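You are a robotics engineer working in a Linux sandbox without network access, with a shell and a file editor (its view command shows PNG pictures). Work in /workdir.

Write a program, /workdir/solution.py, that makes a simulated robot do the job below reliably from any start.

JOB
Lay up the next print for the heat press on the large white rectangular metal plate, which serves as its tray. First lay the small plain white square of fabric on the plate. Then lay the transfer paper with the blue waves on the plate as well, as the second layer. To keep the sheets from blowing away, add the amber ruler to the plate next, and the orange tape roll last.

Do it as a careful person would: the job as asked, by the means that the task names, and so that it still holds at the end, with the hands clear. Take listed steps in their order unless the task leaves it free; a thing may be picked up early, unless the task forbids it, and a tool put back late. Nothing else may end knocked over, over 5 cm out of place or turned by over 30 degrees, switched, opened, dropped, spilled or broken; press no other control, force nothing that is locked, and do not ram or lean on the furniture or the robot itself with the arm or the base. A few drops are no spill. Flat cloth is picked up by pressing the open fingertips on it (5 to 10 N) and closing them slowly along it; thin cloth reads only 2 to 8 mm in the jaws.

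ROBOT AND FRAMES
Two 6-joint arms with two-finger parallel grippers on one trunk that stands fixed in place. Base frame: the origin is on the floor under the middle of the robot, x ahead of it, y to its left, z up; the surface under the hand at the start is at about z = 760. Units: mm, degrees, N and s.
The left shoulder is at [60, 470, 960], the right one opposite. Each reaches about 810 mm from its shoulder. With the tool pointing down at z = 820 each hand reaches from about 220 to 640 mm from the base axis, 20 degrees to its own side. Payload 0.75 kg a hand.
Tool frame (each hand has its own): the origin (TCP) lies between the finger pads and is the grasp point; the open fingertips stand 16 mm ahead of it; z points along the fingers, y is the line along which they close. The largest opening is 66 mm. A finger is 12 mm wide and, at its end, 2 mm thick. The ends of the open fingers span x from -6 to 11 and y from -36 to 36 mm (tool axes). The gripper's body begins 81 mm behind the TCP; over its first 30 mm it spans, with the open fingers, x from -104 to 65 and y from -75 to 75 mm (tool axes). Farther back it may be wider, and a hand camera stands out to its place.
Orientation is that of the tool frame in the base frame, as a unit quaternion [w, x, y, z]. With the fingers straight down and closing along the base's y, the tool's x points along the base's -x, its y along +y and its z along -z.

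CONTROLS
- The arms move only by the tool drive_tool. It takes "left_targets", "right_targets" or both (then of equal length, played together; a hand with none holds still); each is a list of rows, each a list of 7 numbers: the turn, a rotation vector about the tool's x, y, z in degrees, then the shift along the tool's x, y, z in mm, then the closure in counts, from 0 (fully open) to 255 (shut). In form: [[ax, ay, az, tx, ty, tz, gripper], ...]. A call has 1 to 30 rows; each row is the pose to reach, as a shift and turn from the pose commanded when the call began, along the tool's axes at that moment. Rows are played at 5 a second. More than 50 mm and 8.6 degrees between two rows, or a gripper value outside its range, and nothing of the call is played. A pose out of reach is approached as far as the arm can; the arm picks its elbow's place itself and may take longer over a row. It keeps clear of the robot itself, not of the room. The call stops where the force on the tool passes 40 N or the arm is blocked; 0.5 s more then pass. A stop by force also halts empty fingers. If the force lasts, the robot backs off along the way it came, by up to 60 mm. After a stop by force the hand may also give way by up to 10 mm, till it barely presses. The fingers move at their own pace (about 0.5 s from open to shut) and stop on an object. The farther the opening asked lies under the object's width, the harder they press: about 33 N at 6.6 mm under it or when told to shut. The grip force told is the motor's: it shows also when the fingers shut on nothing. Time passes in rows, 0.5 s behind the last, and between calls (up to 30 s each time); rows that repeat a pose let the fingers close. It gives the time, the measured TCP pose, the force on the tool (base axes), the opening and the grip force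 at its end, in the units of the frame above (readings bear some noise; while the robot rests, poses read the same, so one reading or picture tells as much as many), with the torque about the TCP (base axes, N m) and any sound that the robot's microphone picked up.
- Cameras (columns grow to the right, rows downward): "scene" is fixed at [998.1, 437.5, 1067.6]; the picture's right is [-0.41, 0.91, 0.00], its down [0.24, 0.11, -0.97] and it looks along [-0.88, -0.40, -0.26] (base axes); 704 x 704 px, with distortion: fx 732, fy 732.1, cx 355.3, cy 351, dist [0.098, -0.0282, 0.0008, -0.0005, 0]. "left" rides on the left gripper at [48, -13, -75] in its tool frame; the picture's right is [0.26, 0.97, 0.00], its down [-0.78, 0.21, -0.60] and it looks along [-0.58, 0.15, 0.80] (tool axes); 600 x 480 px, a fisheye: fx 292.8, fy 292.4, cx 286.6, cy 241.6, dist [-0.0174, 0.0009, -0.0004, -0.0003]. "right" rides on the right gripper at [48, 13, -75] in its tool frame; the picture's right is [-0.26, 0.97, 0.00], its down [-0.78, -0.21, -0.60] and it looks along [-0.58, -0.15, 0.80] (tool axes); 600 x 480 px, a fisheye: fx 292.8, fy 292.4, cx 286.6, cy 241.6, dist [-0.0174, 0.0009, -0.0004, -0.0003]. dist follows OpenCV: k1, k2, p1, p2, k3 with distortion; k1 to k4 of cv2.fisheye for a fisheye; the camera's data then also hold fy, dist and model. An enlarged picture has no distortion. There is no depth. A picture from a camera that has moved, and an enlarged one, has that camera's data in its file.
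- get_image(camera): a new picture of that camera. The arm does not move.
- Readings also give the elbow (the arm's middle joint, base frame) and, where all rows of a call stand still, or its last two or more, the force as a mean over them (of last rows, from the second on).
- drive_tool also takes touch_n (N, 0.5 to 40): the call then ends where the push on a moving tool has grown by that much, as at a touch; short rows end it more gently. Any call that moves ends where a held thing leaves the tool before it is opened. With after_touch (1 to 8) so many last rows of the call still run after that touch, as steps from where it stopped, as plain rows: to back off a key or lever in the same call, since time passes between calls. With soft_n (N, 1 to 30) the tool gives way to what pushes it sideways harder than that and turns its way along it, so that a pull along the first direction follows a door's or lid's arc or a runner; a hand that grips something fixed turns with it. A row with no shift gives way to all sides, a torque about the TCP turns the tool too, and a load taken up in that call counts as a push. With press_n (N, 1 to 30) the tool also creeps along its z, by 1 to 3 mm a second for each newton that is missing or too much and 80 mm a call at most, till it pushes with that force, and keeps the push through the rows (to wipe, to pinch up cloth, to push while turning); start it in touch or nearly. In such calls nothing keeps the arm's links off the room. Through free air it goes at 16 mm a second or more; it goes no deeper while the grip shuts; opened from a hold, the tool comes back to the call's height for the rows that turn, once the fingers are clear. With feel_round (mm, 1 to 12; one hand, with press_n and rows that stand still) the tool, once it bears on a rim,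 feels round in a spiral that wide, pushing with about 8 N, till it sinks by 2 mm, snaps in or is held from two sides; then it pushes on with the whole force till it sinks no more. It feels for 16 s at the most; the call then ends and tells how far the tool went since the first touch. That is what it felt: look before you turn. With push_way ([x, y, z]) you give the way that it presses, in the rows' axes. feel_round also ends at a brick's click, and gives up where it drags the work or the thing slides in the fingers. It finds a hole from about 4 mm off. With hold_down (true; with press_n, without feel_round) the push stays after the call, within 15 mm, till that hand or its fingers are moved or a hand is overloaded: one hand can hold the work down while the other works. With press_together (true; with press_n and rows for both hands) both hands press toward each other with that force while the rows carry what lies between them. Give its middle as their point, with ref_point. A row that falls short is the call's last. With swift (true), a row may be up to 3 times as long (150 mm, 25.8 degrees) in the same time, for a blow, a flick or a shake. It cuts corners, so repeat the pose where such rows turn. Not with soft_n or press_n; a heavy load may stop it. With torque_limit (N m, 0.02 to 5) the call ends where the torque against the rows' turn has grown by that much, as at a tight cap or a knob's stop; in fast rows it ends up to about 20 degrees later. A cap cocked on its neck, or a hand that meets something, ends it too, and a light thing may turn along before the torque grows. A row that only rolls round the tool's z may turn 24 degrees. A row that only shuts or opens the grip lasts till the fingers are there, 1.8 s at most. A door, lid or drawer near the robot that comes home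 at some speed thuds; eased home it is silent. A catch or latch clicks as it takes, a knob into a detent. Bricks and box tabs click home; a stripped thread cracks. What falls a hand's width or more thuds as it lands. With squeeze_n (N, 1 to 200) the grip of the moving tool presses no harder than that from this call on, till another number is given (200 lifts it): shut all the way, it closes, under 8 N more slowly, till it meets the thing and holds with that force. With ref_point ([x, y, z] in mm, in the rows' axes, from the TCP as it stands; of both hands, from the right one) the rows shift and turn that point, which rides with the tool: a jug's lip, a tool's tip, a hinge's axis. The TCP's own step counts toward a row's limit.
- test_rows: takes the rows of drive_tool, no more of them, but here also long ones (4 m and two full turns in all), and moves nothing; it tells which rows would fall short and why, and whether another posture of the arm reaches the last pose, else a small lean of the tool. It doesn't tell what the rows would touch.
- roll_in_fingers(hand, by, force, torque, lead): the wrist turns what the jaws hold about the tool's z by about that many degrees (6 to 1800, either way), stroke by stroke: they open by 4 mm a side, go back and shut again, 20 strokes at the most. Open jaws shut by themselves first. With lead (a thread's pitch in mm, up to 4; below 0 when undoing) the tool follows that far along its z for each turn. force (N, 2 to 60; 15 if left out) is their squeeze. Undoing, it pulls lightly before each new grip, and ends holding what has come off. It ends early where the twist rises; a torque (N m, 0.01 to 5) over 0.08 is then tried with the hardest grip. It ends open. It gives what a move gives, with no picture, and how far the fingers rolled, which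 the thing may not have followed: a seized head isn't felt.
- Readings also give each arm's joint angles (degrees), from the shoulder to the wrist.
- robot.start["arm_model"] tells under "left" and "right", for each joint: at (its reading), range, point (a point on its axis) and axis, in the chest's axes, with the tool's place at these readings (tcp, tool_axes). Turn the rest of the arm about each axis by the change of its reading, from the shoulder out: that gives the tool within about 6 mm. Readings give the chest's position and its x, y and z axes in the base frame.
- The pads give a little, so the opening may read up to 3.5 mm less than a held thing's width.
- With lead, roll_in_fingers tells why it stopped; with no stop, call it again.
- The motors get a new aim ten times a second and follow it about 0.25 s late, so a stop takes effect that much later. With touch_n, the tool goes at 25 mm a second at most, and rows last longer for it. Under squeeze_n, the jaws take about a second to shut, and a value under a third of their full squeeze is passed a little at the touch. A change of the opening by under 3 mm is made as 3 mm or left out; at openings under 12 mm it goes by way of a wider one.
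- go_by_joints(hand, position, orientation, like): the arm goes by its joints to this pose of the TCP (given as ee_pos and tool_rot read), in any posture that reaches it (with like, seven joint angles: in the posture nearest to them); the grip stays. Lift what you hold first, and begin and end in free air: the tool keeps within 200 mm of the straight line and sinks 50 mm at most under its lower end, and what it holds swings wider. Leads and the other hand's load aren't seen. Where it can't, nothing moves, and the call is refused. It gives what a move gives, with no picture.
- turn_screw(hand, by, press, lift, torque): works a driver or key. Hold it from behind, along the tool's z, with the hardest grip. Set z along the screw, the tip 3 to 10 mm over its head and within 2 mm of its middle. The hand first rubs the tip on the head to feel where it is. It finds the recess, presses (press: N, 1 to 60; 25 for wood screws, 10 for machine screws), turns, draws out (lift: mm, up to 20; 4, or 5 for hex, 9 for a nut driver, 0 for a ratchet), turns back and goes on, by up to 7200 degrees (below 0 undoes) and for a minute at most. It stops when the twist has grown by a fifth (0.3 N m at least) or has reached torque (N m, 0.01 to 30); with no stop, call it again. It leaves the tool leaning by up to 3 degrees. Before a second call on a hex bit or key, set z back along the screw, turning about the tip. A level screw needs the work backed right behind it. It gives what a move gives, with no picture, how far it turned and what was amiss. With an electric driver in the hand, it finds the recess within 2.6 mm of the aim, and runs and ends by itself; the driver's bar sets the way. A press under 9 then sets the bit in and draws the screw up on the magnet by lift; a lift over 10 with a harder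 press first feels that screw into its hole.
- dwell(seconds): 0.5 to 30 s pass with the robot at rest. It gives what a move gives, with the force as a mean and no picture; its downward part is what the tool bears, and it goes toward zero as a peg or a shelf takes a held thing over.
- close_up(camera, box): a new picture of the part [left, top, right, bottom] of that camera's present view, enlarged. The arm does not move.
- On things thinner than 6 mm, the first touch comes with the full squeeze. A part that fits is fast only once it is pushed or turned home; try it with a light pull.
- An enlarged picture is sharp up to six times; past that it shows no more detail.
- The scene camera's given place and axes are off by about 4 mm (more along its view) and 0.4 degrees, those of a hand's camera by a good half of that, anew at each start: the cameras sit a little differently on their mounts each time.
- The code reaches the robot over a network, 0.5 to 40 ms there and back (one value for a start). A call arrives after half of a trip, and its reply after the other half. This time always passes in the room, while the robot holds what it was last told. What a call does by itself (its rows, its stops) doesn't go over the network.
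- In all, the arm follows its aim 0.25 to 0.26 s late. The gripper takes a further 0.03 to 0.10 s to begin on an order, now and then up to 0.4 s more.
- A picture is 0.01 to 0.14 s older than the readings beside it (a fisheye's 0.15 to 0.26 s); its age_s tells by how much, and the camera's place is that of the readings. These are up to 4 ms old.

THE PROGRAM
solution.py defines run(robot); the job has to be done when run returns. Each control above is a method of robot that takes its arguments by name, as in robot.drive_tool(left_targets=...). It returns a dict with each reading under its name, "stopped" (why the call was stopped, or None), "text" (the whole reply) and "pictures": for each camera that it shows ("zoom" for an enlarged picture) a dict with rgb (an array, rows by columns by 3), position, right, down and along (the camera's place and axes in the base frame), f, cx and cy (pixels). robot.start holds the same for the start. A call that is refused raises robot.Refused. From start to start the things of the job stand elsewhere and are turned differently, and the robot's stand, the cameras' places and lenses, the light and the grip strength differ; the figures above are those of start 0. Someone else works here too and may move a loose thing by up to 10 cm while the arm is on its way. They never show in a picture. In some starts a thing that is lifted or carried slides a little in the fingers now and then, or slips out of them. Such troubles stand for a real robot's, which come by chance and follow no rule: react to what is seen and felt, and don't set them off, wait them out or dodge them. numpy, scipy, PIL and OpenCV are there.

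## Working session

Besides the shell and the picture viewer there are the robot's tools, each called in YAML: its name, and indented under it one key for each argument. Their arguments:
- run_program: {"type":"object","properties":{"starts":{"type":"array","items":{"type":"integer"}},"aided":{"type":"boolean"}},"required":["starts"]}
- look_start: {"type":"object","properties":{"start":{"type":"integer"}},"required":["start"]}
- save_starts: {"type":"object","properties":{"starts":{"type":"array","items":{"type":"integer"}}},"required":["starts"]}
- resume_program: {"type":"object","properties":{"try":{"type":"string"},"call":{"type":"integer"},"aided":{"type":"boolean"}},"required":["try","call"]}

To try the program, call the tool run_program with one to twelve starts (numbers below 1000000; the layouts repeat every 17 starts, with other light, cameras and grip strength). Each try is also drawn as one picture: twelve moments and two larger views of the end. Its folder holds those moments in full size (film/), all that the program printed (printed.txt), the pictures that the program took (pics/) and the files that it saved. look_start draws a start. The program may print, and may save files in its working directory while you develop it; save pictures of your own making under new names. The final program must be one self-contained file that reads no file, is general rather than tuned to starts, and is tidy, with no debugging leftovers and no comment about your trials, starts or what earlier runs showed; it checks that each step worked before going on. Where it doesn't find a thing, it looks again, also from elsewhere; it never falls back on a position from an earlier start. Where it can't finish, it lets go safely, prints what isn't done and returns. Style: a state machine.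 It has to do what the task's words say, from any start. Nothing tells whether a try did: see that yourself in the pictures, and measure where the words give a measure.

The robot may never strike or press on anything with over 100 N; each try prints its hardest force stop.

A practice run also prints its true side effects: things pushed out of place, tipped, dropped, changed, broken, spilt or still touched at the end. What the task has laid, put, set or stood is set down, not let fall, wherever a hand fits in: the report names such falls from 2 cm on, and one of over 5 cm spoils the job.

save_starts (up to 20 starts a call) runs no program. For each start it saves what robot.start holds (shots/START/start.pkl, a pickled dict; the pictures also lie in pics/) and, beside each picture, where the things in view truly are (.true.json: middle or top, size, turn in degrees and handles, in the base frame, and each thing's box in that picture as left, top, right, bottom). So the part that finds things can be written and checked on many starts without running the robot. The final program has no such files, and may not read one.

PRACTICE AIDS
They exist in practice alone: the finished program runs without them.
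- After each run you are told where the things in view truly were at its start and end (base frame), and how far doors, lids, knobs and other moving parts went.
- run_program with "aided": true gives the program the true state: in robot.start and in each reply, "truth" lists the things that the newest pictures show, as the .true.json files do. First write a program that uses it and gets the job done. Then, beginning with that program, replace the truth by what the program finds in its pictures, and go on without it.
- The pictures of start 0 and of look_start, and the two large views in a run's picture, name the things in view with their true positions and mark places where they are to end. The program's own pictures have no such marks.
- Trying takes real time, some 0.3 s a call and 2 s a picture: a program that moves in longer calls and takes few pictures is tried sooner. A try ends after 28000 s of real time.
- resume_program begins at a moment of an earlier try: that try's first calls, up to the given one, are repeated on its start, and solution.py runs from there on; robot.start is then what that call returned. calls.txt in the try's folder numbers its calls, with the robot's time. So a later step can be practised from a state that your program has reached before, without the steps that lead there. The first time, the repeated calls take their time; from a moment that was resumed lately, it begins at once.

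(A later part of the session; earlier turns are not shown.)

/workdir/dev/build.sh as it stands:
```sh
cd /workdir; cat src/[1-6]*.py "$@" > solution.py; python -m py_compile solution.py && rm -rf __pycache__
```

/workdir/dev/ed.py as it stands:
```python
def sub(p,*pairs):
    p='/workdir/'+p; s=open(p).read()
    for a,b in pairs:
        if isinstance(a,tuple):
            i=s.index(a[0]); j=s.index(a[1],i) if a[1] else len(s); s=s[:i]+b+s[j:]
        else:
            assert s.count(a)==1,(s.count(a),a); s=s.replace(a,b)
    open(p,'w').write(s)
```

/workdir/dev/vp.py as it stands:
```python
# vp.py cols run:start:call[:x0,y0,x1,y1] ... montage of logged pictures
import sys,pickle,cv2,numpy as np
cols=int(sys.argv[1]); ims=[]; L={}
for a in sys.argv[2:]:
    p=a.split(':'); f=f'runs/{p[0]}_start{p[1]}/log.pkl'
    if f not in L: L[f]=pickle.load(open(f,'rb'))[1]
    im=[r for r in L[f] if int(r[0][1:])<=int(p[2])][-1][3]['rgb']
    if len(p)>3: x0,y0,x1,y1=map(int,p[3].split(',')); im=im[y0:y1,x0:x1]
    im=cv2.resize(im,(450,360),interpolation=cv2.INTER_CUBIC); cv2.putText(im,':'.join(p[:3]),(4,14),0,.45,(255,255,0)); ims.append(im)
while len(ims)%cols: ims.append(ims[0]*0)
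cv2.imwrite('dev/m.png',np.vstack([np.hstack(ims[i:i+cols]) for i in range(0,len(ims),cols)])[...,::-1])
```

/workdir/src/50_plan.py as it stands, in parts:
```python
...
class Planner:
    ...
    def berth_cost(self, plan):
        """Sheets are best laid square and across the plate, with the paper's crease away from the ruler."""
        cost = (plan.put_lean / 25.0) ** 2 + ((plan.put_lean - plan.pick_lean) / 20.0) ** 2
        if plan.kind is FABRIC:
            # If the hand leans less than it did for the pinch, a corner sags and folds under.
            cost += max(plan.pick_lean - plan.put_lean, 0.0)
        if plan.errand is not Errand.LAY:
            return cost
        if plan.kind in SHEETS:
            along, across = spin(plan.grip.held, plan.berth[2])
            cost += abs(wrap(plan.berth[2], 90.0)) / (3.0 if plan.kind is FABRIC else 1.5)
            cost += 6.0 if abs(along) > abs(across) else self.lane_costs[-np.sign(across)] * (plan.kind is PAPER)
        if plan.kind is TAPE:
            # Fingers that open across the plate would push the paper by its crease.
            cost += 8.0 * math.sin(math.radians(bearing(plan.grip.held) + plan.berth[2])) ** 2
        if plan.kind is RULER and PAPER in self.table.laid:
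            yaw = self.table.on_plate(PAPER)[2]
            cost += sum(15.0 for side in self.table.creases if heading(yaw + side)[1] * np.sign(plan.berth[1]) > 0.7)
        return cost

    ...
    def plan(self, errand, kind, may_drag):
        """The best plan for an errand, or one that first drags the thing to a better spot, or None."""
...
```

```bash
cd /workdir && cat dev/fh.py; for r in 019 020 021; do python dev/fh.py $r; done; python dev/vp.py 4 021:234:12 021:234:20 021:234:27 021:234:34 021:239:12 021:239:21 021:239:28 021:239:35
```

```text
# the fabric in the target's frame (x: from its middle towards the pinch) at the low pose and after release; hand drift
import sys,pickle,glob,re,numpy as np
exec(open('src/10_base.py').read()); exec(open('src/30_vision.py').read())
for d in sorted(sum((glob.glob(f'runs/{a}_start*') for a in sys.argv[1:]),[])):
    st,rec=pickle.load(open(d+'/log.pkl','rb')); L=open(d+'/out.txt').read().split('\n')
    calls=[int(l[:3]) for l in L if ' H fab' in l]
    if len(calls)<3: continue
    calls=calls[-3:]+[int(l[:3]) for l in L if ' T ' in l and int(l[:3])>calls[-1]][:1]
    R={int(r[0][1:]):r for r in rec}; pl_=[l for l in L if 'APPROACH LAY fab' in l][-1]
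    g=eval(re.search(r'grip (\[.*?\])',pl_).group(1)); be=eval(re.search(r'berth (\[.*?\])',pl_).group(1))
    p={t['name']:t for t in R[calls[2]][4]}['blank photo plate']; pl=np.r_[p['centre'][:2],p['yaw']+90]
    r=R[calls[2]]; w=to_own(np.array(r[2][r[1]+'_ee_pos']),pl); fr=np.r_[pl[:2],pl[2]+90*round(bearing(w)/90)]
    o=d[-4:]+' '+pl_[pl_.find('square')+7:][:1]+' '+re.search(r'lean \S+',pl_).group(0)[5:].ljust(6)+re.search(r'st \S+',pl_).group(0)
    for c in calls[1:]:
        f={t['name']:t for t in R[c][4]}['blank fabric patch']; q=np.array(f['own_corners'])
        o+=' | %3d,%3d y%3d o%.2f'%(*to_own(q.mean(0),fr),wrap(bearing(q[1]-q[0]+q[2]-q[3])-pl[2],90),f['lies_open'])
    P=[np.array([float(x) for x in re.search(r'\((\S+) (\S+) h(\S+)',l).groups()]) for l in L if l[:3].strip().isdigit() and calls[2]<=int(l[:3])<calls[3] and ('look' in l or 'press' in l or 'fingers' in l) and '(' in l]
    o+=' | drift '+' '.join('%d,%d h%d'%(*spin(x[:2]-P[0][:2],-fr[2]),x[2]) for x in P[1:])
    print(o)
t189 r 15/45 st 530/567 | -32, 33 y 25 o0.35 |   3, -7 y 28 o0.81 |   0,  1 y 17 o1.00 | drift -1,0 h3 -1,-2 h2
t192 l 35/35 st 558/411 | -43,  9 y-27 o0.47 |   8,  1 y-20 o0.78 |   3,  0 y -4 o1.00 | drift 0,2 h1 1,3 h1
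t193 l 35/35 st 561/393 | -39,  1 y -5 o0.29 |  -7, -4 y  9 o0.70 |   1,  0 y  5 o1.00 | drift 0,1 h1 2,3 h1
t195 l 35/35 st 568/507 | -44,  3 y  2 o0.26 |  -8, -2 y 18 o0.63 |   3,  0 y  2 o1.00 | drift 1,2 h2 1,2 h1
t200 l 20/20 st 561/402 | -44, -8 y-10 o0.31 |   4, -4 y -6 o0.86 |  -3,  1 y -1 o1.00 | drift 1,1 h3 2,3 h3
t206 r 15/45 st 529/567 | -14, 24 y 43 o0.37 |   9,-11 y 22 o0.76 |  -1, -2 y 15 o1.00 | drift -1,-1 h3 -3,-1 h1
t207 l 35/35 st 563/325 | -55,  0 y 16 o0.29 |   0,  0 y -3 o0.89 |  -4,  2 y -4 o1.00 | drift -1,1 h1 -4,2 h1
t214 r 15/40 st 522/564 | -21, 42 y 11 o0.35 |   2, -5 y 13 o0.80 |   0,  0 y  7 o1.00 | drift 0,0 h2 -2,0 h2
t216 r 15/40 st 534/561 | -38,-20 y 11 o0.32 |   6,  0 y 11 o0.80 |   2,  0 y  6 o1.00 | drift 0,-2 h2 0,-4 h2
t218 r 10/35 st 466/566 | -43,-13 y  3 o0.33 |   6,  2 y  1 o0.79 |  -3,  0 y -2 o1.00 | drift 1,-1 h2 2,-3 h2
t221 r 15/40 st 486/565 | -58, -5 y 32 o0.27 | -12,-19 y 24 o0.55 |   4,  0 y  0 o1.00 | drift 1,2 h3 2,4 h3
t222 r 20/45 st 553/565 |  -5, 33 y 32 o0.38 |  10, -8 y 20 o0.80 |   0,  0 y  5 o1.00 | drift -2,-1 h0 -5,-1 h0
t223 r 15/45 st 529/567 | -33, 33 y 23 o0.33 |   8, -5 y 24 o0.82 |   3, -1 y 17 o1.00 | drift -1,0 h5 -3,-2 h3
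t224 l 35/35 st 564/326 | -51,  4 y 15 o0.29 |   2,  1 y -2 o0.91 |   0,  6 y-10 o1.00 | drift -1,1 h2 -5,2 h3
t225 r 5/10  st 506/544 | -35, -5 y  0 o0.26 |   7, -4 y -3 o0.85 |   1, -7 y  1 o1.00 | drift 2,-3 h0 2,-3 h0
t226 l 30/30 st 569/421 | -44,  1 y -1 o0.22 |  -6, -4 y 15 o0.65 |  -7, -6 y 18 o0.93 | drift 0,2 h2 2,3 h2
t227 l 35/35 st 559/392 | -47,  0 y 18 o0.31 | -10,-20 y 44 o0.55 |  -2,  3 y  1 o1.00 | drift 1,1 h2 3,3 h2
t228 l 20/20 st 559/397 | -46, -1 y  1 o0.31 |  -3, -9 y  9 o0.80 |   0, -5 y 15 o0.98 | drift 0,2 h1 1,4 h1
t229 l 35/35 st 568/507 | -56, -3 y 14 o0.24 |   4, -8 y  5 o0.84 |  -1, -2 y  7 o1.00 | drift 1,1 h1 2,2 h1
t230 l 35/35 st 567/492 | -46,  3 y  0 o0.27 |   5, -4 y -3 o0.88 |  -2,  1 y  0 o1.00 | drift 1,1 h1 2,3 h1
t231 r 15/40 st 525/564 |  -3, 31 y 31 o0.37 |   9,-10 y 12 o0.84 |   1, -3 y  6 o1.00 | drift -1,-1 h3 -2,-3 h3
t232 r 10/35 st 470/563 | -16, 39 y 29 o0.32 |   3, -8 y 21 o0.78 |   0,  2 y 11 o1.00 | drift -2,-2 h1 -2,-2 h0
t233 r 15/40 st 532/560 | -47,-15 y  0 o0.35 |   5,  8 y -9 o0.75 |  -2,  0 y-12 o1.00 | drift 0,-2 h2 1,-5 h1
t234 l 20/20 st 553/395 | -49, -6 y 15 o0.26 | -10, -7 y 21 o0.57 | -14, -6 y 24 o0.90 | drift 1,2 h6 2,5 h5
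t235 r 10/35 st 463/565 | -48,-12 y  3 o0.31 |   6, -1 y  6 o0.77 |  -2, -1 y -3 o1.00 | drift 3,-3 h2 2,-3 h2
t236 r 0/5   st 513/528 | -27,  0 y 44 o0.29 |   2, -4 y  7 o0.82 |   4, -9 y  2 o1.00 | drift 0,-3 h0 0,-6 h0
t237 r 5/10  st 544/511 | -39, -4 y 29 o0.24 |   7, -2 y 12 o0.82 |   4, -2 y  4 o1.00 | drift 0,-1 h1 -1,-1 h1
t238 r 15/40 st 487/566 | -51, 22 y-15 o0.43 |   3,  7 y -8 o0.76 |   0,  1 y -4 o1.00 | drift 2,1 h3 2,3 h2
t239 l 35/35 st 566/476 | -50, -1 y  9 o0.27 |  -9, -7 y 20 o0.57 |  -4, -5 y 20 o0.90 | drift 1,1 h1 2,2 h1
t240 r 15/45 st 528/565 | -32, 35 y 24 o0.31 |   6, -9 y 34 o0.82 |  -5,  1 y 19 o1.00 | drift -2,-2 h2 -4,-4 h1
t241 l 35/35 st 565/326 | -41,  3 y -4 o0.26 |   1, -7 y -2 o0.87 |   0, -1 y -2 o1.00 | drift -1,1 h2 -2,2 h2
t242 r 5/10  st 506/544 | -33, -5 y 17 o0.26 |   5, -4 y  4 o0.85 |   6, -7 y  0 o1.00 | drift 1,-2 h1 0,-3 h1
t243 l 30/30 st 569/420 | -55, -1 y 16 o0.24 | -15,-11 y 24 o0.53 |   3,  0 y  6 o0.98 | drift 1,2 h2 2,5 h1
t244 l 35/35 st 559/391 | -54, -1 y 15 o0.26 |   2, -3 y -2 o0.86 |  -3,  2 y  1 o1.00 | drift 1,2 h1 3,4 h1
```

View /workdir/dev/m.png

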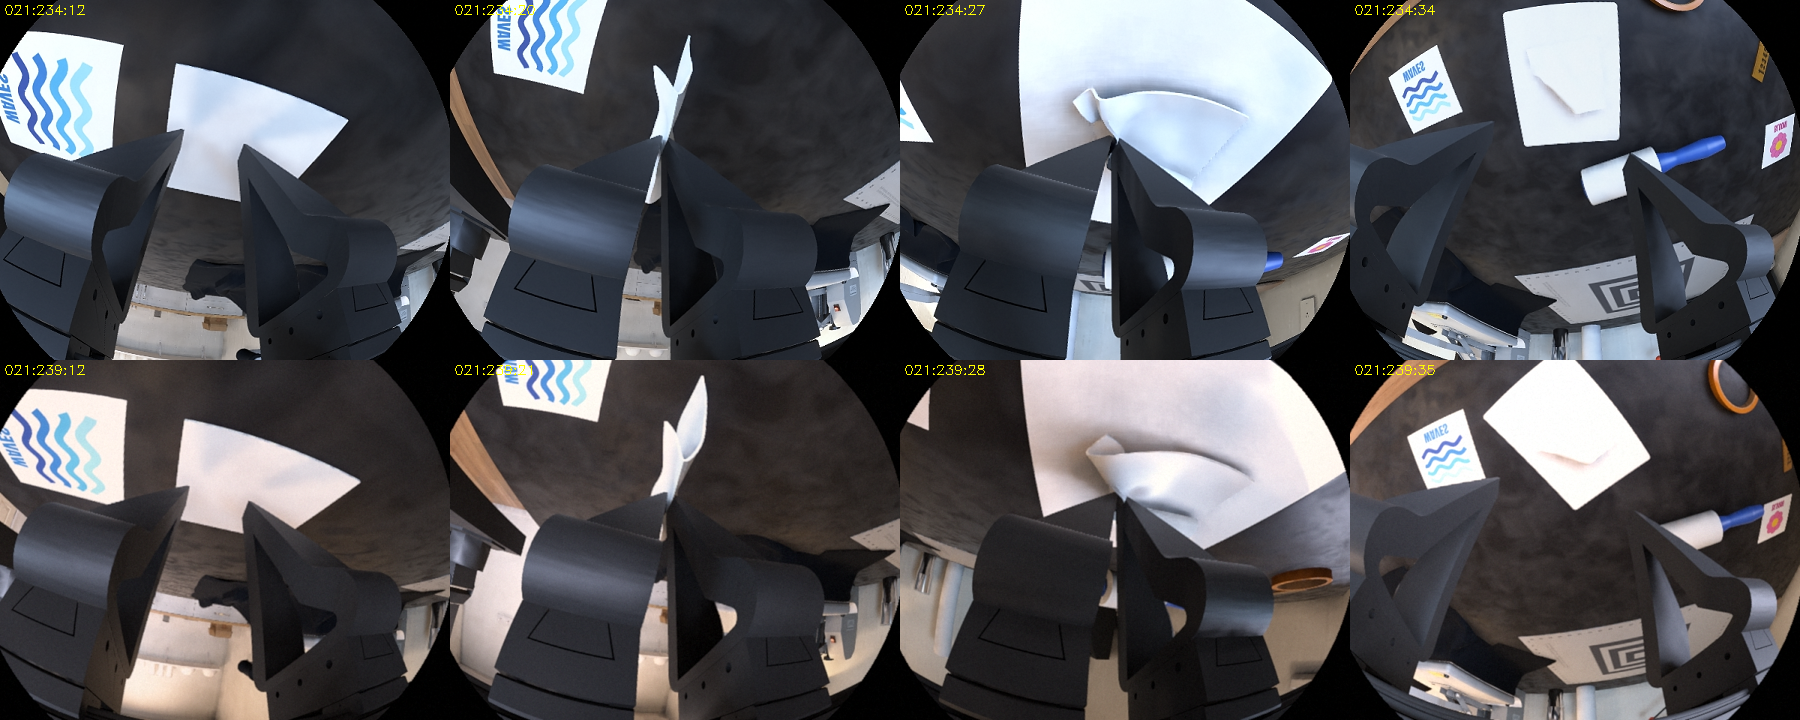

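```bash
cd /workdir && sed -n '1,62p' runs/021_start241/out.txt | grep -v "   move" | cut -c1-190; echo; sed -n '/^ 6[5-9]/,/^ 82/p' runs/021_start235/out.txt | grep -v "   move" | cut -c1-190 | head -30
```

```text
  0    look r fab[3, 13] wav[4, 7] | unk ['pla', 'oth', 'rul', 'tap'] (289.6 34.2 h134.3 y-1.2 l-0.9 r1.87)
  0    look l wav[6, 2] oth[6, 1] tap[7, 2] | unk ['pla', 'rul'] (245.6 380.6 h174.4 y0.6 l1.1 r0.07)
  0    look s fab[6, 2] wav[6, 2] oth[8, 3] tap[6, 3] pla[5, 2] | unk ['rul'] 
  1    look s pla[5, 2] fab[6, 2] wav[6, 2] oth[9, 3] tap[6, 3] | unk ['rul'] 
  4    look l pla[7, 2] wav[6, 2] oth[9, 3] tap[7, 3] | unk ['rul'] (406.7 145.5 h202.4 y-30.1 l-0.6 r0.25)
  6    look l pla[7, 2] fab[6, 2] wav[6, 2] oth[9, 3] tap[7, 3] | unk ['rul'] (323.0 97.6 h206.6 y-38.8 l-0.3 r-0.03)
  8    look l pla[7, 2] fab[6, 1] wav[6, 2] oth[8, 3] | unk ['rul'] (459.7 122.1 h208.1 y-28.1 l11.5 r0.08)
 10    look l pla[7, 2] wav[6, 2] tap[7, 3] | unk ['rul'] (326.9 325.7 h210.6 y-20.1 l0.4 r-0.08)
 12    look l pla[6, 2] fab[6, 1] oth[8, 2] | unk ['rul'] (505.6 329.9 h208.5 y-12.5 l-0.0 r-0.29)
 15    look r fab[6, 1] wav[7, 1] | unk ['rul'] (322.8 -146.1 h208.0 y35.0 l-0.9 r0.14)
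 17    look r pla[6, 2] fab[6, 1] wav[7, 1] | unk ['rul'] (471.8 -163.4 h207.6 y25.2 l7.2 r0.12)
 20    look l pla[7, 1] oth[8, 2] tap[7, 2] | unk ['rul'] (324.4 541.8 h208.3 y10.6 l-0.1 r-0.10)
 22    look l oth[8, 1] rul[8, 3] | unk [] (504.2 543.3 h210.4 y6.8 l-0.2 r-0.06)
 24    look l pla[7, 1] fab[7, 0] wav[7, 0] rul[8, 3] tap[7, 2] | unk [] (438.5 354.3 h209.9 y-12.0 l-0.0 r0.47)
 26    look l pla[7, 1] fab[7, 0] wav[7, 1] oth[8, 2] | unk [] (432.5 102.8 h208.4 y-30.6 l7.6 r0.34)
 26 SURVEY -> PLAN 
 26 PLAN -> APPROACH LAY fabric square left grip [-0.0, -18.0] y360 o28 lean 35/35 berth [0.0, 0.0, 180.0] tw -42/-77 st 565/326 cost 9.7
 28    look l fab[7, 0] wav[7, 0] | unk [] (480.1 -39.5 h92.4 y-85.8 l34.5 r0.10)
 30    look l fab[6, 0] wav[7, 0] | unk [] (477.7 -15.1 h43.8 y-86.3 l35.5 r0.08)
 32    look l fab[6, 0] wav[7, 0] | unk ['pla'] (479.0 -34.4 h9.4 y-86.5 l35.1 r0.18)
 32 APPROACH -> GRASP 
 34    press [8.0] {} (482.1 -43.2 h3.3 y-85.5 l36.1 r0.35) w 28.1 ff 0.1 F [-14.0, 14.4, 12.0]
 35    press [8.0] {'rows': 2, 'roll': -0.35} (482.2 -44.6 h3.4 y-85.9 l36.2 r0.22) w 28.0 ff 0.1 F [-16.8, 15.1, 10.5]
 36    press [8.0] {'rows': 2, 'roll': -0.22} (482.3 -44.6 h3.3 y-85.9 l36.2 r0.22) w 28.1 ff 0.2 F [-14.7, 13.8, 12.6]
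 37    press [8.0] {'rows': 2, 'roll': -0.22} (482.5 -44.8 h3.4 y-85.8 l36.3 r0.27) w 28.1 ff 0.2 F [-15.2, 14.4, 13.9]
 38    press [8.0] {'rows': 2, 'roll': -0.27} (482.6 -45.1 h3.3 y-86.0 l36.4 r-0.20) w 28.0 ff 0.3 F [-15.6, 13.8, 12.7]
 39    press [8.0, 0.0] {} (482.7 -46.7 h3.6 y-86.1 l36.4 r-0.15) w 1.9 ff 22.3 F [-12.6, 11.0, 11.7]
 40    touch [0.0] {} (482.3 -46.9 h0.5 y-86.1 l36.7 r-0.02) w 1.9 ff 22.0 F [17.4, -15.2, -5.9]
 42    look l wav[7, 1] | unk ['pla'] (483.8 -47.1 h89.2 y-85.9 l36.7 r0.33)
 42       H fab at 471 -51 y-94 onplate -237 -174 y7 open 0.24 top 100 cz [84, 83, 41, 40] | held err [24, 4] y8 grip [-0.0, -18.0] 360
 42 GRASP -> CARRY 
 45    look l  | unk ['pla'] (398.9 205.8 h85.5 y-101.2 l35.5 r0.19)
 45       H fab at 386 203 y-105 onplate -4 -42 y-4 open 0.26 top 94 cz [78, 78, 35, 34] | held err [23, -2] y4 grip [-0.0, -18.0] 360
 46    look s wav[7, 1] oth[9, 2] rul[7, 2] tap[7, 2] pla[6, 1] | unk [] 
 46 CARRY -> LAY 
 50    look l pla[6, 1] | unk [] (335.1 226.1 h3.1 y-101.2 l35.1 r-0.10)
 50       H fab at 346 222 y-103 onplate 7 1 y-2 open 0.87 top 14 cz [2, 2, 2, 2] | held err [1, -1] y2 grip [-0.0, -18.0] 360
 51    press [2.0] {} (336.0 224.4 h2.5 y-101.2 l35.3 r0.16) w 1.9 ff 21.7 F [-6.0, 4.1, 11.0]

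 66    look l pla[-1, -1] rul[0, 1] tap[-1, 1] | unk [] (542.7 201.4 h39.9 y-90.5 l14.8 r-0.30)
 69    look l pla[0, -1] rul[1, -34] tap[-1, 1] | unk [] (543.3 194.0 h9.3 y-90.6 l14.9 r-0.00)
 69 APPROACH -> PLAN 
 69 PLAN -> APPROACH LAY ruler left grip [-20.0, 0.0] y0 o48 lean 15/15 berth [0.0, 25.0, 0.0] tw -71/52 st 547/559 cost 3.2
 72    look l pla[0, -1] tap[-1, 1] | unk ['rul'] (578.8 241.1 h98.3 y-90.3 l15.5 r0.51)
 72       L rul at 579 256 y-90 onplate 105 256 y0 z [0, 3] tilt 0
 72 APPROACH -> PLAN 
 73    look s pla[0, -1] rul[0, 0] | unk [] 
 73 PLAN -> APPROACH LAY ruler left grip [-20.0, 0.0] y0 o48 lean 15/15 berth [0.0, 25.0, 0.0] tw -74/52 st 537/559 cost 3.2
 75    look l pla[-1, -1] rul[0, 0] tap[-1, 0] | unk [] (579.4 274.1 h93.5 y-89.8 l15.2 r-0.11)
 77    look l pla[-1, -1] rul[0, 0] tap[-1, 0] | unk [] (579.1 286.3 h41.5 y-90.1 l15.2 r-0.32)
 79    look l pla[-1, -1] rul[0, 0] | unk [] (578.8 280.5 h12.4 y-89.7 l15.1 r-0.37)
 79 APPROACH -> GRASP 
 81    press [2.0] {} (578.2 277.6 h-1.6 y-90.0 l14.8 r-0.25) w 47.1 ff 0.1 F [-3.6, 1.9, 9.2]
 82    press [2.0, 0.0] {'rows': 4} (579.5 276.8 h-1.9 y-90.0 l15.3 r0.25) w 27.0 ff 26.9 F [10.4, -1.9, 9.6]
```

```bash
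cd /workdir && python - <<'E'
import sys; sys.path.insert(0,'dev')
from ed import sub
sub('src/50_plan.py',
('''            # If the hand leans less than it did for the pinch, a corner sags and folds under.
            cost += max(plan.pick_lean - plan.put_lean, 0.0)
''','''            # Unless the hand leans more than it did for the pinch, a corner sags and folds under.
            cost += max(plan.pick_lean + 10.0 - plan.put_lean, 0.0)
'''))
E
sh dev/build.sh; python dev/tp.py; sh dev/build.sh dev/wrap.py
```

```text
 0 | r 13.4 l15/40 s487/565 k  0 | l  5.0 l25/15 s562/453 k  0 c 1 | l  0.2 l 0/ 0 s433/426 v-25 | l  0.0 l 0/ 0 s319/445 2s
 1 | l 10.6 l30/40 s571/470 k  0 | l  0.9 l 5/ 5 s550/452 k  0 c-1 | l  0.2 l 0/ 0 s377/505 v 25 | l  0.0 l 0/ 0 s314/457 1s
 2 | r 16.8 l15/45 s526/565 k 24 | l  5.3 l20/35 s554/553 k  0 c-1 | l  2.3 l15/15 s550/545 v 25 | l  2.0 l15/15 s464/556 3s
 3 | l 10.5 l30/40 s571/318 k  0 | l  0.8 l 5/ 5 s550/396 k  0 c-1 | l  0.1 l 0/ 0 s388/362 v 25 | l  0.0 l 0/ 0 s269/374 2s
 4 | r  0.6 l 0/10 s517/542 k  0 | r  0.4 l 0/ 5 s446/535 k  0 c 1 | l  0.5 l 0/ 0 s427/505 v-25 | l  0.0 l 0/ 0 s274/543 1s
 5 | l 10.3 l35/45 s560/396 k  0 | l  0.7 l 5/ 5 s550/454 k  0 c-1 | l  0.0 l 0/ 0 s380/501 v 25 | l  0.0 l 0/ 0 s376/445 1s
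 6 | r  9.6 l15/30 s551/550 k  0 | l  0.7 l 5/ 5 s550/448 k  0 c-1 | l  0.1 l 0/ 0 s488/491 v 25 | l  0.1 l 0/ 0 s339/436 1s
 7 | l  5.3 l25/35 s550/364 k  0 | l  0.3 l 0/ 0 s550/468 k  0 c 1 | l  0.0 l 0/ 0 s377/445 v-25 | l  0.1 l 0/ 0 s226/426 1s
 8 | r 10.5 l15/40 s487/559 k 12 | l  1.6 l15/15 s547/545 k  0 c-1 | l  0.1 l 0/ 0 s507/542 v 25 | l  0.0 l 0/ 0 s397/543 2s
 9 | r 10.3 l10/30 s528/560 k  0 | l  1.5 l15/15 s547/539 k  0 c 1 | l  0.2 l 5/ 5 s380/534 v-25 | l  0.1 l 0/ 0 s347/541 2s
10 | r 11.6 l15/40 s526/566 k 12 | l  3.1 l20/20 s554/544 k  0 c-1 | l  0.2 l 5/ 5 s425/540 v 25 | l  0.2 l 5/ 5 s448/538 2s
11 | r  9.7 l10/35 s466/561 k 12 | l  4.9 l25/15 s562/547 k  0 c 1 | l  0.1 l 0/ 0 s409/544 v-25 | l  0.0 l 0/ 0 s306/545 2s
12 | r  9.7 l15/45 s526/569 k  0 | l  4.8 l20/30 s554/556 k  0 c-1 | l  8.7 l20/20 s579/515 v 25 | l  0.6 l 5/ 5 s456/554 2s
13 | l  5.3 l25/35 s550/369 k  0 | l  0.3 l 0/ 0 s550/470 k  0 c 1 | l  0.0 l 0/ 0 s310/444 v-25 | l  0.1 l 0/ 0 s275/428 1s
14 | r  6.8 l15/40 s456/561 k  0 | r  3.7 l10/30 s416/540 k  0 c-1 | l  3.1 l15/15 s533/559 v 25 | l  2.7 l20/20 s400/552 2s
15 | r  0.6 l 0/10 s517/513 k  0 | r  0.2 l 0/ 5 s397/531 k  0 c-1 | l  0.1 l 0/ 0 s454/539 v 25 | l  0.0 l 0/ 0 s271/484 1s
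16 | r  0.9 l 0/10 s527/511 k  0 | r  0.3 l 0/ 5 s427/525 k  0 c-1 | l  0.2 l 0/ 0 s471/513 v 25 | l  0.1 l 0/ 0 s374/458 1s
```

run_program:
  starts: [245,251,256,258,260,261,262,273,277,247]
  aided: true

```text
start 245: the program ran to its end; ended at 204 s after 111 calls; force stops 0; side effects: none; picture: runs/022_start245/film.png
truly, at the start (base frame, mm): blank fabric patch middle [440.0, -40.0, 761.0], its own corners [[397.0, 2.0, 761.0], [403.0, -88.0, 761.0], [483.0, -82.0, 761.0], [477.0, 8.0, 761.0]], 100% lying open; blank photo plate middle [385.0, 150.0, 761.0], turned 74.0 degrees; wave transfer middle [320.0, -40.0, 760.0], its own corners [[275.0, 14.0, 760.0], [266.0, -85.0, 760.0], [365.0, -94.0, 760.0], [374.0, 5.0, 760.0]], 100% lying open; amber ruler middle [437.0, 456.0, 761.0], turned -33.0 degrees; heat tape roll middle [254.0, 387.0, 766.0], turned -177.0 degrees; lint roller middle [523.0, 225.0, 786.0], turned -86.0 degrees; flower transfer middle [570.0, 520.0, 760.0], its own corners [[515.0, 564.0, 760.0], [526.0, 465.0, 760.0], [625.0, 476.0, 760.0], [614.0, 575.0, 760.0]], 100% lying open; sticky roll middle [526.0, 171.0, 786.0], turned to 0.0 degrees (shut 0.0, open 360.0)
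truly, at the end (base frame, mm): blank fabric patch middle [390.0, 144.0, 762.0], its own corners [[338.0, 115.0, 763.0], [425.0, 95.0, 762.0], [443.0, 173.0, 762.0], [355.0, 192.0, 762.0]], 100% lying open; blank photo plate middle [385.0, 150.0, 761.0], turned 74.0 degrees; wave transfer middle [386.0, 149.0, 764.0], its own corners [[333.0, 110.0, 761.0], [420.0, 91.0, 761.0], [445.0, 187.0, 762.0], [346.0, 206.0, 762.0]], 99% lying open; amber ruler middle [389.0, 174.0, 765.0], turned -16.0 degrees; heat tape roll middle [377.0, 133.0, 775.0], turned 69.0 degrees; flower transfer middle [570.0, 520.0, 760.0], its own corners [[515.0, 564.0, 760.0], [526.0, 465.0, 760.0], [625.0, 476.0, 760.0], [614.0, 575.0, 760.0]], 100% lying open; lint roller middle [523.0, 225.0, 786.0], turned -86.0 degrees; sticky roll middle [526.0, 171.0, 786.0], turned to 0.0 degrees (shut 0.0, open 360.0)
truly, parts that move: sticky roll turns from 0 (shut) to 360 (open) degrees: 0 at the start, 0 to 0 on the way, 0 at the end
The print is laid up.

start 251: the program ran to its end; ended at 213 s after 114 calls; force stops 0; side effects: none; picture: runs/022_start251/film.png
truly, at the start (base frame, mm): blank fabric patch middle [440.0, -40.0, 761.0], its own corners [[397.0, 2.0, 761.0], [403.0, -88.0, 761.0], [483.0, -82.0, 761.0], [477.0, 8.0, 761.0]], 100% lying open; blank photo plate middle [383.0, 147.0, 761.0], turned 76.0 degrees; wave transfer middle [320.0, -40.0, 760.0], its own corners [[275.0, 14.0, 760.0], [266.0, -86.0, 760.0], [365.0, -94.0, 760.0], [374.0, 5.0, 760.0]], 100% lying open; amber ruler middle [370.0, 464.0, 761.0], turned 154.0 degrees; heat tape roll middle [287.0, 307.0, 766.0], turned 104.0 degrees; lint roller middle [523.0, 232.0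, 786.0], turned -86.0 degrees; sticky roll middle [526.0, 178.0, 786.0], turned to 0.0 degrees (shut 0.0, open 360.0); flower transfer middle [570.0, 520.0, 760.0], its own corners [[515.0, 564.0, 760.0], [526.0, 465.0, 760.0], [625.0, 475.0, 760.0], [615.0, 575.0, 760.0]], 100% lying open
truly, at the end (base frame, mm): blank fabric patch middle [380.0, 149.0, 762.0], its own corners [[330.0, 116.0, 764.0], [417.0, 103.0, 764.0], [430.0, 182.0, 762.0], [342.0, 195.0, 762.0]], 100% lying open; blank photo plate middle [383.0, 147.0, 761.0], turned 76.0 degrees; wave transfer middle [382.0, 149.0, 764.0], its own corners [[326.0, 110.0, 761.0], [418.0, 91.0, 761.0], [441.0, 187.0, 763.0], [343.0, 207.0, 763.0]], 100% lying open; amber ruler middle [388.0, 171.0, 764.0], turned 166.0 degrees; heat tape roll middle [377.0, 136.0, 775.0], turned 35.0 degrees; flower transfer middle [570.0, 520.0, 760.0], its own corners [[515.0, 564.0, 760.0], [526.0, 465.0, 760.0], [625.0, 475.0, 760.0], [615.0, 575.0, 760.0]], 100% lying open; lint roller middle [523.0, 232.0, 786.0], turned -86.0 degrees; sticky roll middle [526.0, 178.0, 786.0], turned to 0.0 degrees (shut 0.0, open 360.0)
truly, parts that move: sticky roll turns from 0 (shut) to 360 (open) degrees: 0 at the start, 0 to 0 on the way, 0 at the end
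The print is laid up.

start 256: the program ran to its end; ended at 219 s after 110 calls; force stops 0; side effects: none; picture: runs/022_start256/film.png
truly, at the start (base frame, mm): blank fabric patch middle [490.0, -40.0, 761.0], its own corners [[447.0, 2.0, 761.0], [453.0, -88.0, 761.0], [533.0, -82.0, 761.0], [527.0, 8.0, 761.0]], 100% lying open; blank photo plate middle [401.0, 129.0, 761.0], turned 114.0 degrees; wave transfer middle [370.0, -40.0, 760.0], its own corners [[325.0, 14.0, 760.0], [316.0, -86.0, 760.0], [415.0, -94.0, 760.0], [424.0, 5.0, 760.0]], 100% lying open; amber ruler middle [435.0, 509.0, 761.0], turned -166.0 degrees; heat tape roll middle [356.0, 376.0, 766.0], turned -86.0 degrees; lint roller middle [573.0, 322.0, 786.0], turned -86.0 degrees; sticky roll middle [576.0, 268.0, 786.0], turned to 0.0 degrees (shut 0.0, open 360.0); flower transfer middle [620.0, 520.0, 760.0], its own corners [[565.0, 564.0, 760.0], [576.0, 465.0, 760.0], [675.0, 475.0, 760.0], [665.0, 575.0, 760.0]], 100% lying open
truly, at the end (base frame, mm): blank fabric patch middle [407.0, 129.0, 762.0], its own corners [[381.0, 76.0, 765.0], [447.0, 121.0, 762.0], [435.0, 182.0, 762.0], [351.0, 149.0, 762.0]], 100% lying open; blank photo plate middle [401.0, 129.0, 761.0], turned 114.0 degrees; wave transfer middle [400.0, 126.0, 765.0], its own corners [[384.0, 61.0, 761.0], [461.0, 102.0, 761.0], [422.0, 192.0, 763.0], [334.0, 146.0, 762.0]], 98% lying open; amber ruler middle [388.0, 147.0, 765.0], turned -156.0 degrees; heat tape roll middle [404.0, 116.0, 775.0], turned -119.0 degrees; lint roller middle [573.0, 322.0, 786.0], turned -86.0 degrees; flower transfer middle [620.0, 520.0, 760.0], its own corners [[565.0, 564.0, 760.0],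 [576.0, 465.0, 760.0], [675.0, 475.0, 760.0], [665.0, 575.0, 760.0]], 100% lying open; sticky roll middle [576.0, 268.0, 786.0], turned to 0.0 degrees (shut 0.0, open 360.0)
truly, parts that move: sticky roll turns from 0 (shut) to 360 (open) degrees: 0 at the start, 0 to 0 on the way, 0 at the end
The print is laid up.

start 258: the program ran to its end; ended at 268 s after 142 calls; force stops 0; side effects: none; picture: runs/022_start258/film.png
truly, at the start (base frame, mm): blank fabric patch middle [490.0, -40.0, 761.0], its own corners [[447.0, 2.0, 761.0], [453.0, -88.0, 761.0], [533.0, -82.0, 761.0], [527.0, 8.0, 761.0]], 100% lying open; blank photo plate middle [346.0, 215.0, 761.0], turned -11.0 degrees; wave transfer middle [370.0, -40.0, 760.0], its own corners [[325.0, 14.0, 760.0], [316.0, -85.0, 760.0], [415.0, -94.0, 760.0], [424.0, 5.0, 760.0]], 100% lying open; amber ruler middle [438.0, 559.0, 761.0], turned -124.0 degrees; heat tape roll middle [332.0, 423.0, 766.0], turned -46.0 degrees; lint roller middle [573.0, 329.0, 786.0], turned -86.0 degrees; sticky roll middle [576.0, 275.0, 786.0], turned to 0.0 degrees (shut 0.0, open 360.0); flower transfer middle [620.0, 520.0, 760.0], its own corners [[565.0, 564.0, 760.0], [576.0, 465.0, 760.0], [675.0, 476.0, 760.0], [664.0, 575.0, 760.0]], 100% lying open
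truly, at the end (base frame, mm): blank fabric patch middle [356.0, 214.0, 762.0], its own corners [[322.0, 263.0, 762.0], [357.0, 206.0, 762.0], [384.0, 161.0, 762.0], [400.0, 249.0, 762.0]], 96% lying open; blank photo plate middle [346.0, 215.0, 761.0], turned -11.0 degrees; wave transfer middle [344.0, 218.0, 766.0], its own corners [[313.0, 272.0, 762.0], [285.0, 199.0, 761.0], [372.0, 155.0, 765.0], [404.0, 249.0, 762.0]], 91% lying open; amber ruler middle [375.0, 210.0, 766.0], turned 76.0 degrees; heat tape roll middle [336.0, 216.0, 775.0], turned -53.0 degrees; lint roller middle [573.0, 329.0, 786.0], turned -86.0 degrees; flower transfer middle [620.0, 520.0, 760.0], its own corners [[565.0, 564.0, 760.0], [576.0, 465.0, 760.0], [675.0, 476.0, 760.0], [664.0, 575.0, 760.0]], 100% lying open; sticky roll middle [576.0, 275.0, 786.0], turned to 0.0 degrees (shut 0.0, open 360.0)
truly, parts that move: sticky roll turns from 0 (shut) to 360 (open) degrees: 0 at the start, 0 to 0 on the way, 0 at the end
The print is laid up.

start 260: the program ran to its end; ended at 205 s after 107 calls; force stops 0; side effects: none; picture: runs/022_start260/film.png
truly, at the start (base frame, mm): blank fabric patch middle [490.0, -40.0, 761.0], its own corners [[447.0, 2.0, 761.0], [453.0, -88.0, 761.0], [533.0, -82.0, 761.0], [527.0, 8.0, 761.0]], 100% lying open; blank photo plate middle [389.0, 114.0, 761.0], turned 83.0 degrees; wave transfer middle [370.0, -40.0, 760.0], its own corners [[325.0, 14.0, 760.0], [316.0, -85.0, 760.0], [415.0, -94.0, 760.0], [424.0, 5.0, 760.0]], 100% lying open; amber ruler middle [440.0, 492.0, 761.0], turned -42.0 degrees; heat tape roll middle [395.0, 283.0, 766.0], turned -12.0 degrees; lint roller middle [573.0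, 247.0, 786.0], turned -86.0 degrees; sticky roll middle [576.0, 193.0, 786.0], turned to 0.0 degrees (shut 0.0, open 360.0); flower transfer middle [620.0, 520.0, 760.0], its own corners [[565.0, 564.0, 760.0], [576.0, 465.0, 760.0], [675.0, 476.0, 760.0], [664.0, 575.0, 760.0]], 100% lying open
truly, at the end (base frame, mm): blank fabric patch middle [390.0, 135.0, 762.0], its own corners [[344.0, 96.0, 762.0], [433.0, 93.0, 762.0], [436.0, 173.0, 764.0], [346.0, 175.0, 762.0]], 100% lying open; blank photo plate middle [389.0, 114.0, 761.0], turned 83.0 degrees; wave transfer middle [388.0, 114.0, 764.0], its own corners [[354.0, 169.0, 781.0], [330.0, 75.0, 761.0], [428.0, 57.0, 761.0], [442.0, 155.0, 765.0]], 100% lying open; amber ruler middle [382.0, 90.0, 764.0], turned -8.0 degrees; heat tape roll middle [390.0, 125.0, 775.0], turned -77.0 degrees; flower transfer middle [620.0, 520.0, 760.0], its own corners [[565.0, 564.0, 760.0], [576.0, 465.0, 760.0], [675.0, 476.0, 760.0], [664.0, 575.0, 760.0]], 100% lying open; lint roller middle [573.0, 247.0, 786.0], turned -86.0 degrees; sticky roll middle [576.0, 193.0, 786.0], turned to 0.0 degrees (shut 0.0, open 360.0)
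truly, parts that move: sticky roll turns from 0 (shut) to 360 (open) degrees: 0 at the start, 0 to 0 on the way, 0 at the end
The print is laid up.

start 261: the program ran to its end; ended at 211 s after 107 calls; force stops 0; side effects: none; picture: runs/022_start261/film.png
truly, at the start (base frame, mm): blank fabric patch middle [490.0, -40.0, 761.0], its own corners [[447.0, 2.0, 761.0], [453.0, -88.0, 761.0], [533.0, -82.0, 761.0], [527.0, 8.0, 761.0]], 100% lying open; blank photo plate middle [367.0, 104.0, 761.0], turned 72.0 degrees; wave transfer middle [370.0, -40.0, 760.0], its own corners [[325.0, 14.0, 760.0], [316.0, -86.0, 760.0], [415.0, -94.0, 760.0], [424.0, 5.0, 760.0]], 100% lying open; amber ruler middle [498.0, 255.0, 761.0], turned -80.0 degrees; heat tape roll middle [351.0, 292.0, 766.0], turned 173.0 degrees; lint roller middle [616.0, 160.0, 786.0], turned -86.0 degrees; sticky roll middle [619.0, 106.0, 786.0], turned to 0.0 degrees (shut 0.0, open 360.0); flower transfer middle [620.0, 520.0, 760.0], its own corners [[565.0, 564.0, 760.0], [576.0, 465.0, 760.0], [675.0, 475.0, 760.0], [665.0, 575.0, 760.0]], 100% lying open
truly, at the end (base frame, mm): blank fabric patch middle [366.0, 106.0, 762.0], its own corners [[313.0, 77.0, 762.0], [401.0, 58.0, 762.0], [418.0, 135.0, 762.0], [331.0, 155.0, 762.0]], 100% lying open; blank photo plate middle [367.0, 104.0, 761.0], turned 72.0 degrees; wave transfer middle [366.0, 101.0, 765.0], its own corners [[339.0, 161.0, 780.0], [304.0, 70.0, 763.0], [399.0, 39.0, 762.0], [423.0, 135.0, 762.0]], 100% lying open; amber ruler middle [356.0, 84.0, 765.0], turned -18.0 degrees; heat tape roll middle [371.0, 115.0, 776.0], turned 101.0 degrees; flower transfer middle [620.0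, 520.0, 760.0], its own corners [[565.0, 564.0, 760.0], [576.0, 465.0, 760.0], [675.0, 475.0, 760.0], [665.0, 575.0, 760.0]], 100% lying open
truly, parts that move: sticky roll turns from 0 (shut) to 360 (open) degrees: 0 at the start, 0 to 0 on the way, 0 at the end
The print is laid up.

start 262: the program ran to its end; ended at 215 s after 110 calls; force stops 0; side effects: none; picture: runs/022_start262/film.png
truly, at the start (base frame, mm): blank fabric patch middle [440.0, -40.0, 761.0], its own corners [[397.0, 2.0, 761.0], [403.0, -88.0, 761.0], [483.0, -82.0, 761.0], [477.0, 8.0, 761.0]], 100% lying open; blank photo plate middle [385.0, 150.0, 761.0], turned 74.0 degrees; wave transfer middle [320.0, -40.0, 760.0], its own corners [[275.0, 14.0, 760.0], [266.0, -86.0, 760.0], [365.0, -94.0, 760.0], [374.0, 5.0, 760.0]], 100% lying open; amber ruler middle [437.0, 456.0, 761.0], turned -33.0 degrees; heat tape roll middle [254.0, 387.0, 766.0], turned -177.0 degrees; lint roller middle [523.0, 225.0, 786.0], turned -86.0 degrees; sticky roll middle [526.0, 171.0, 786.0], turned to 0.0 degrees (shut 0.0, open 360.0); flower transfer middle [570.0, 520.0, 760.0], its own corners [[515.0, 564.0, 760.0], [526.0, 465.0, 760.0], [625.0, 475.0, 760.0], [615.0, 575.0, 760.0]], 100% lying open
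truly, at the end (base frame, mm): blank fabric patch middle [389.0, 146.0, 762.0], its own corners [[336.0, 119.0, 762.0], [407.0, 139.0, 762.0], [445.0, 167.0, 762.0], [360.0, 195.0, 762.0]], 98% lying open; blank photo plate middle [385.0, 150.0, 761.0], turned 74.0 degrees; wave transfer middle [380.0, 152.0, 765.0], its own corners [[332.0, 108.0, 761.0], [413.0, 99.0, 761.0], [436.0, 193.0, 763.0], [337.0, 205.0, 761.0]], 96% lying open; amber ruler middle [388.0, 175.0, 766.0], turned -17.0 degrees; heat tape roll middle [378.0, 137.0, 777.0], turned 71.0 degrees; flower transfer middle [570.0, 520.0, 760.0], its own corners [[515.0, 564.0, 760.0], [526.0, 465.0, 760.0], [625.0, 475.0, 760.0], [615.0, 575.0, 760.0]], 100% lying open; lint roller middle [523.0, 225.0, 786.0], turned -86.0 degrees; sticky roll middle [526.0, 171.0, 786.0], turned to 0.0 degrees (shut 0.0, open 360.0)
truly, parts that move: sticky roll turns from 0 (shut) to 360 (open) degrees: 0 at the start, 0 to 0 on the way, 0 at the end
The print is laid up.

start 273: the program ran to its end; ended at 203 s after 107 calls; force stops 0; side effects: none; picture: runs/022_start273/film.png
truly, at the start (base frame, mm): blank fabric patch middle [490.0, -40.0, 761.0], its own corners [[447.0, 2.0, 761.0], [453.0, -88.0, 761.0], [533.0, -82.0, 761.0], [527.0, 8.0, 761.0]], 100% lying open; blank photo plate middle [401.0, 129.0, 761.0], turned 114.0 degrees; wave transfer middle [370.0, -40.0, 760.0], its own corners [[325.0, 14.0, 760.0], [316.0, -86.0, 760.0], [415.0, -94.0, 760.0], [424.0, 5.0, 760.0]], 100% lying open; amber ruler middle [435.0, 509.0, 761.0], turned -166.0 degrees; heat tape roll middle [356.0, 376.0, 766.0], turned -86.0 degrees; lint roller middle [573.0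, 322.0, 786.0], turned -86.0 degrees; sticky roll middle [576.0, 268.0, 786.0], turned to 0.0 degrees (shut 0.0, open 360.0); flower transfer middle [620.0, 520.0, 760.0], its own corners [[565.0, 564.0, 760.0], [576.0, 465.0, 760.0], [675.0, 475.0, 760.0], [665.0, 575.0, 760.0]], 100% lying open
truly, at the end (base frame, mm): blank fabric patch middle [401.0, 127.0, 762.0], its own corners [[375.0, 74.0, 762.0], [458.0, 107.0, 762.0], [428.0, 181.0, 762.0], [345.0, 148.0, 762.0]], 100% lying open; blank photo plate middle [401.0, 129.0, 761.0], turned 114.0 degrees; wave transfer middle [403.0, 129.0, 764.0], its own corners [[383.0, 66.0, 761.0], [466.0, 106.0, 761.0], [426.0, 195.0, 763.0], [336.0, 151.0, 763.0]], 99% lying open; amber ruler middle [389.0, 145.0, 765.0], turned -157.0 degrees; heat tape roll middle [406.0, 119.0, 775.0], turned -121.0 degrees; lint roller middle [573.0, 322.0, 786.0], turned -86.0 degrees; flower transfer middle [620.0, 520.0, 760.0], its own corners [[565.0, 564.0, 760.0], [576.0, 465.0, 760.0], [675.0, 475.0, 760.0], [665.0, 575.0, 760.0]], 100% lying open; sticky roll middle [576.0, 268.0, 786.0], turned to 0.0 degrees (shut 0.0, open 360.0)
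truly, parts that move: sticky roll turns from 0 (shut) to 360 (open) degrees: 0 at the start, 0 to 0 on the way, 0 at the end
The print is laid up.

start 277: the program ran to its end; ended at 210 s after 115 calls; force stops 0; side effects: none; picture: runs/022_start277/film.png
truly, at the start (base frame, mm): blank fabric patch middle [490.0, -40.0, 761.0], its own corners [[447.0, 2.0, 761.0], [453.0, -88.0, 761.0], [533.0, -82.0, 761.0], [527.0, 8.0, 761.0]], 100% lying open; blank photo plate middle [389.0, 114.0, 761.0], turned 82.0 degrees; wave transfer middle [370.0, -40.0, 760.0], its own corners [[325.0, 14.0, 760.0], [316.0, -86.0, 760.0], [415.0, -94.0, 760.0], [424.0, 5.0, 760.0]], 100% lying open; amber ruler middle [440.0, 492.0, 761.0], turned -42.0 degrees; heat tape roll middle [395.0, 283.0, 766.0], turned -12.0 degrees; lint roller middle [573.0, 247.0, 786.0], turned -86.0 degrees; sticky roll middle [576.0, 193.0, 786.0], turned to 0.0 degrees (shut 0.0, open 360.0); flower transfer middle [620.0, 520.0, 760.0], its own corners [[565.0, 564.0, 760.0], [576.0, 465.0, 760.0], [675.0, 475.0, 760.0], [665.0, 575.0, 760.0]], 100% lying open
truly, at the end (base frame, mm): blank fabric patch middle [387.0, 121.0, 762.0], its own corners [[341.0, 83.0, 762.0], [430.0, 79.0, 762.0], [434.0, 158.0, 762.0], [344.0, 162.0, 762.0]], 100% lying open; blank photo plate middle [389.0, 114.0, 761.0], turned 82.0 degrees; wave transfer middle [387.0, 117.0, 765.0], its own corners [[352.0, 171.0, 780.0], [331.0, 76.0, 762.0], [430.0, 62.0, 761.0], [437.0, 161.0, 762.0]], 100% lying open; amber ruler middle [382.0, 88.0, 765.0], turned -9.0 degrees; heat tape roll middle [390.0, 126.0, 776.0], turned -78.0 degrees; flower transfer middle [620.0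, 520.0, 760.0], its own corners [[565.0, 564.0, 760.0], [576.0, 465.0, 760.0], [675.0, 475.0, 760.0], [665.0, 575.0, 760.0]], 100% lying open; lint roller middle [573.0, 247.0, 786.0], turned -86.0 degrees; sticky roll middle [576.0, 193.0, 786.0], turned to 0.0 degrees (shut 0.0, open 360.0)
truly, parts that move: sticky roll turns from 0 (shut) to 360 (open) degrees: 0 at the start, 0 to 0 on the way, 0 at the end
The print is laid up.

start 247: the program ran to its end; ended at 219 s after 115 calls; force stops 0; side effects: none; picture: runs/022_start247/film.png
truly, at the start (base frame, mm): blank fabric patch middle [440.0, -90.0, 761.0], its own corners [[397.0, -48.0, 761.0], [403.0, -138.0, 761.0], [483.0, -132.0, 761.0], [477.0, -42.0, 761.0]], 100% lying open; blank photo plate middle [439.0, 51.0, 761.0], turned 81.0 degrees; wave transfer middle [320.0, -90.0, 760.0], its own corners [[275.0, -36.0, 760.0], [266.0, -136.0, 760.0], [365.0, -144.0, 760.0], [374.0, -45.0, 760.0]], 100% lying open; amber ruler middle [425.0, 323.0, 761.0], turned 21.0 degrees; heat tape roll middle [249.0, 213.0, 766.0], turned 136.0 degrees; sticky roll middle [589.0, 56.0, 786.0], turned to 0.0 degrees (shut 0.0, open 360.0); lint roller middle [586.0, 110.0, 786.0], turned -86.0 degrees
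truly, at the end (base frame, mm): blank fabric patch middle [462.0, 44.0, 762.0], its own corners [[427.0, 93.0, 762.0], [418.0, 4.0, 762.0], [496.0, -5.0, 762.0], [507.0, 83.0, 762.0]], 100% lying open; blank photo plate middle [439.0, 51.0, 761.0], turned 81.0 degrees; wave transfer middle [465.0, 46.0, 767.0], its own corners [[419.0, 24.0, 797.0], [508.0, 34.0, 777.0], [521.0, 75.0, 761.0], [423.0, 93.0, 762.0]], 72% lying open; amber ruler middle [448.0, 75.0, 765.0], turned 7.0 degrees; heat tape roll middle [442.0, 42.0, 774.0], turned 50.0 degrees; flower transfer middle [570.0, 470.0, 760.0], its own corners [[515.0, 514.0, 760.0], [526.0, 415.0, 760.0], [625.0, 425.0, 760.0], [615.0, 525.0, 760.0]], 100% lying open
truly, parts that move: sticky roll turns from 0 (shut) to 360 (open) degrees: 0 at the start, 0 to 0 on the way, 0 at the end
The print is laid up.
```

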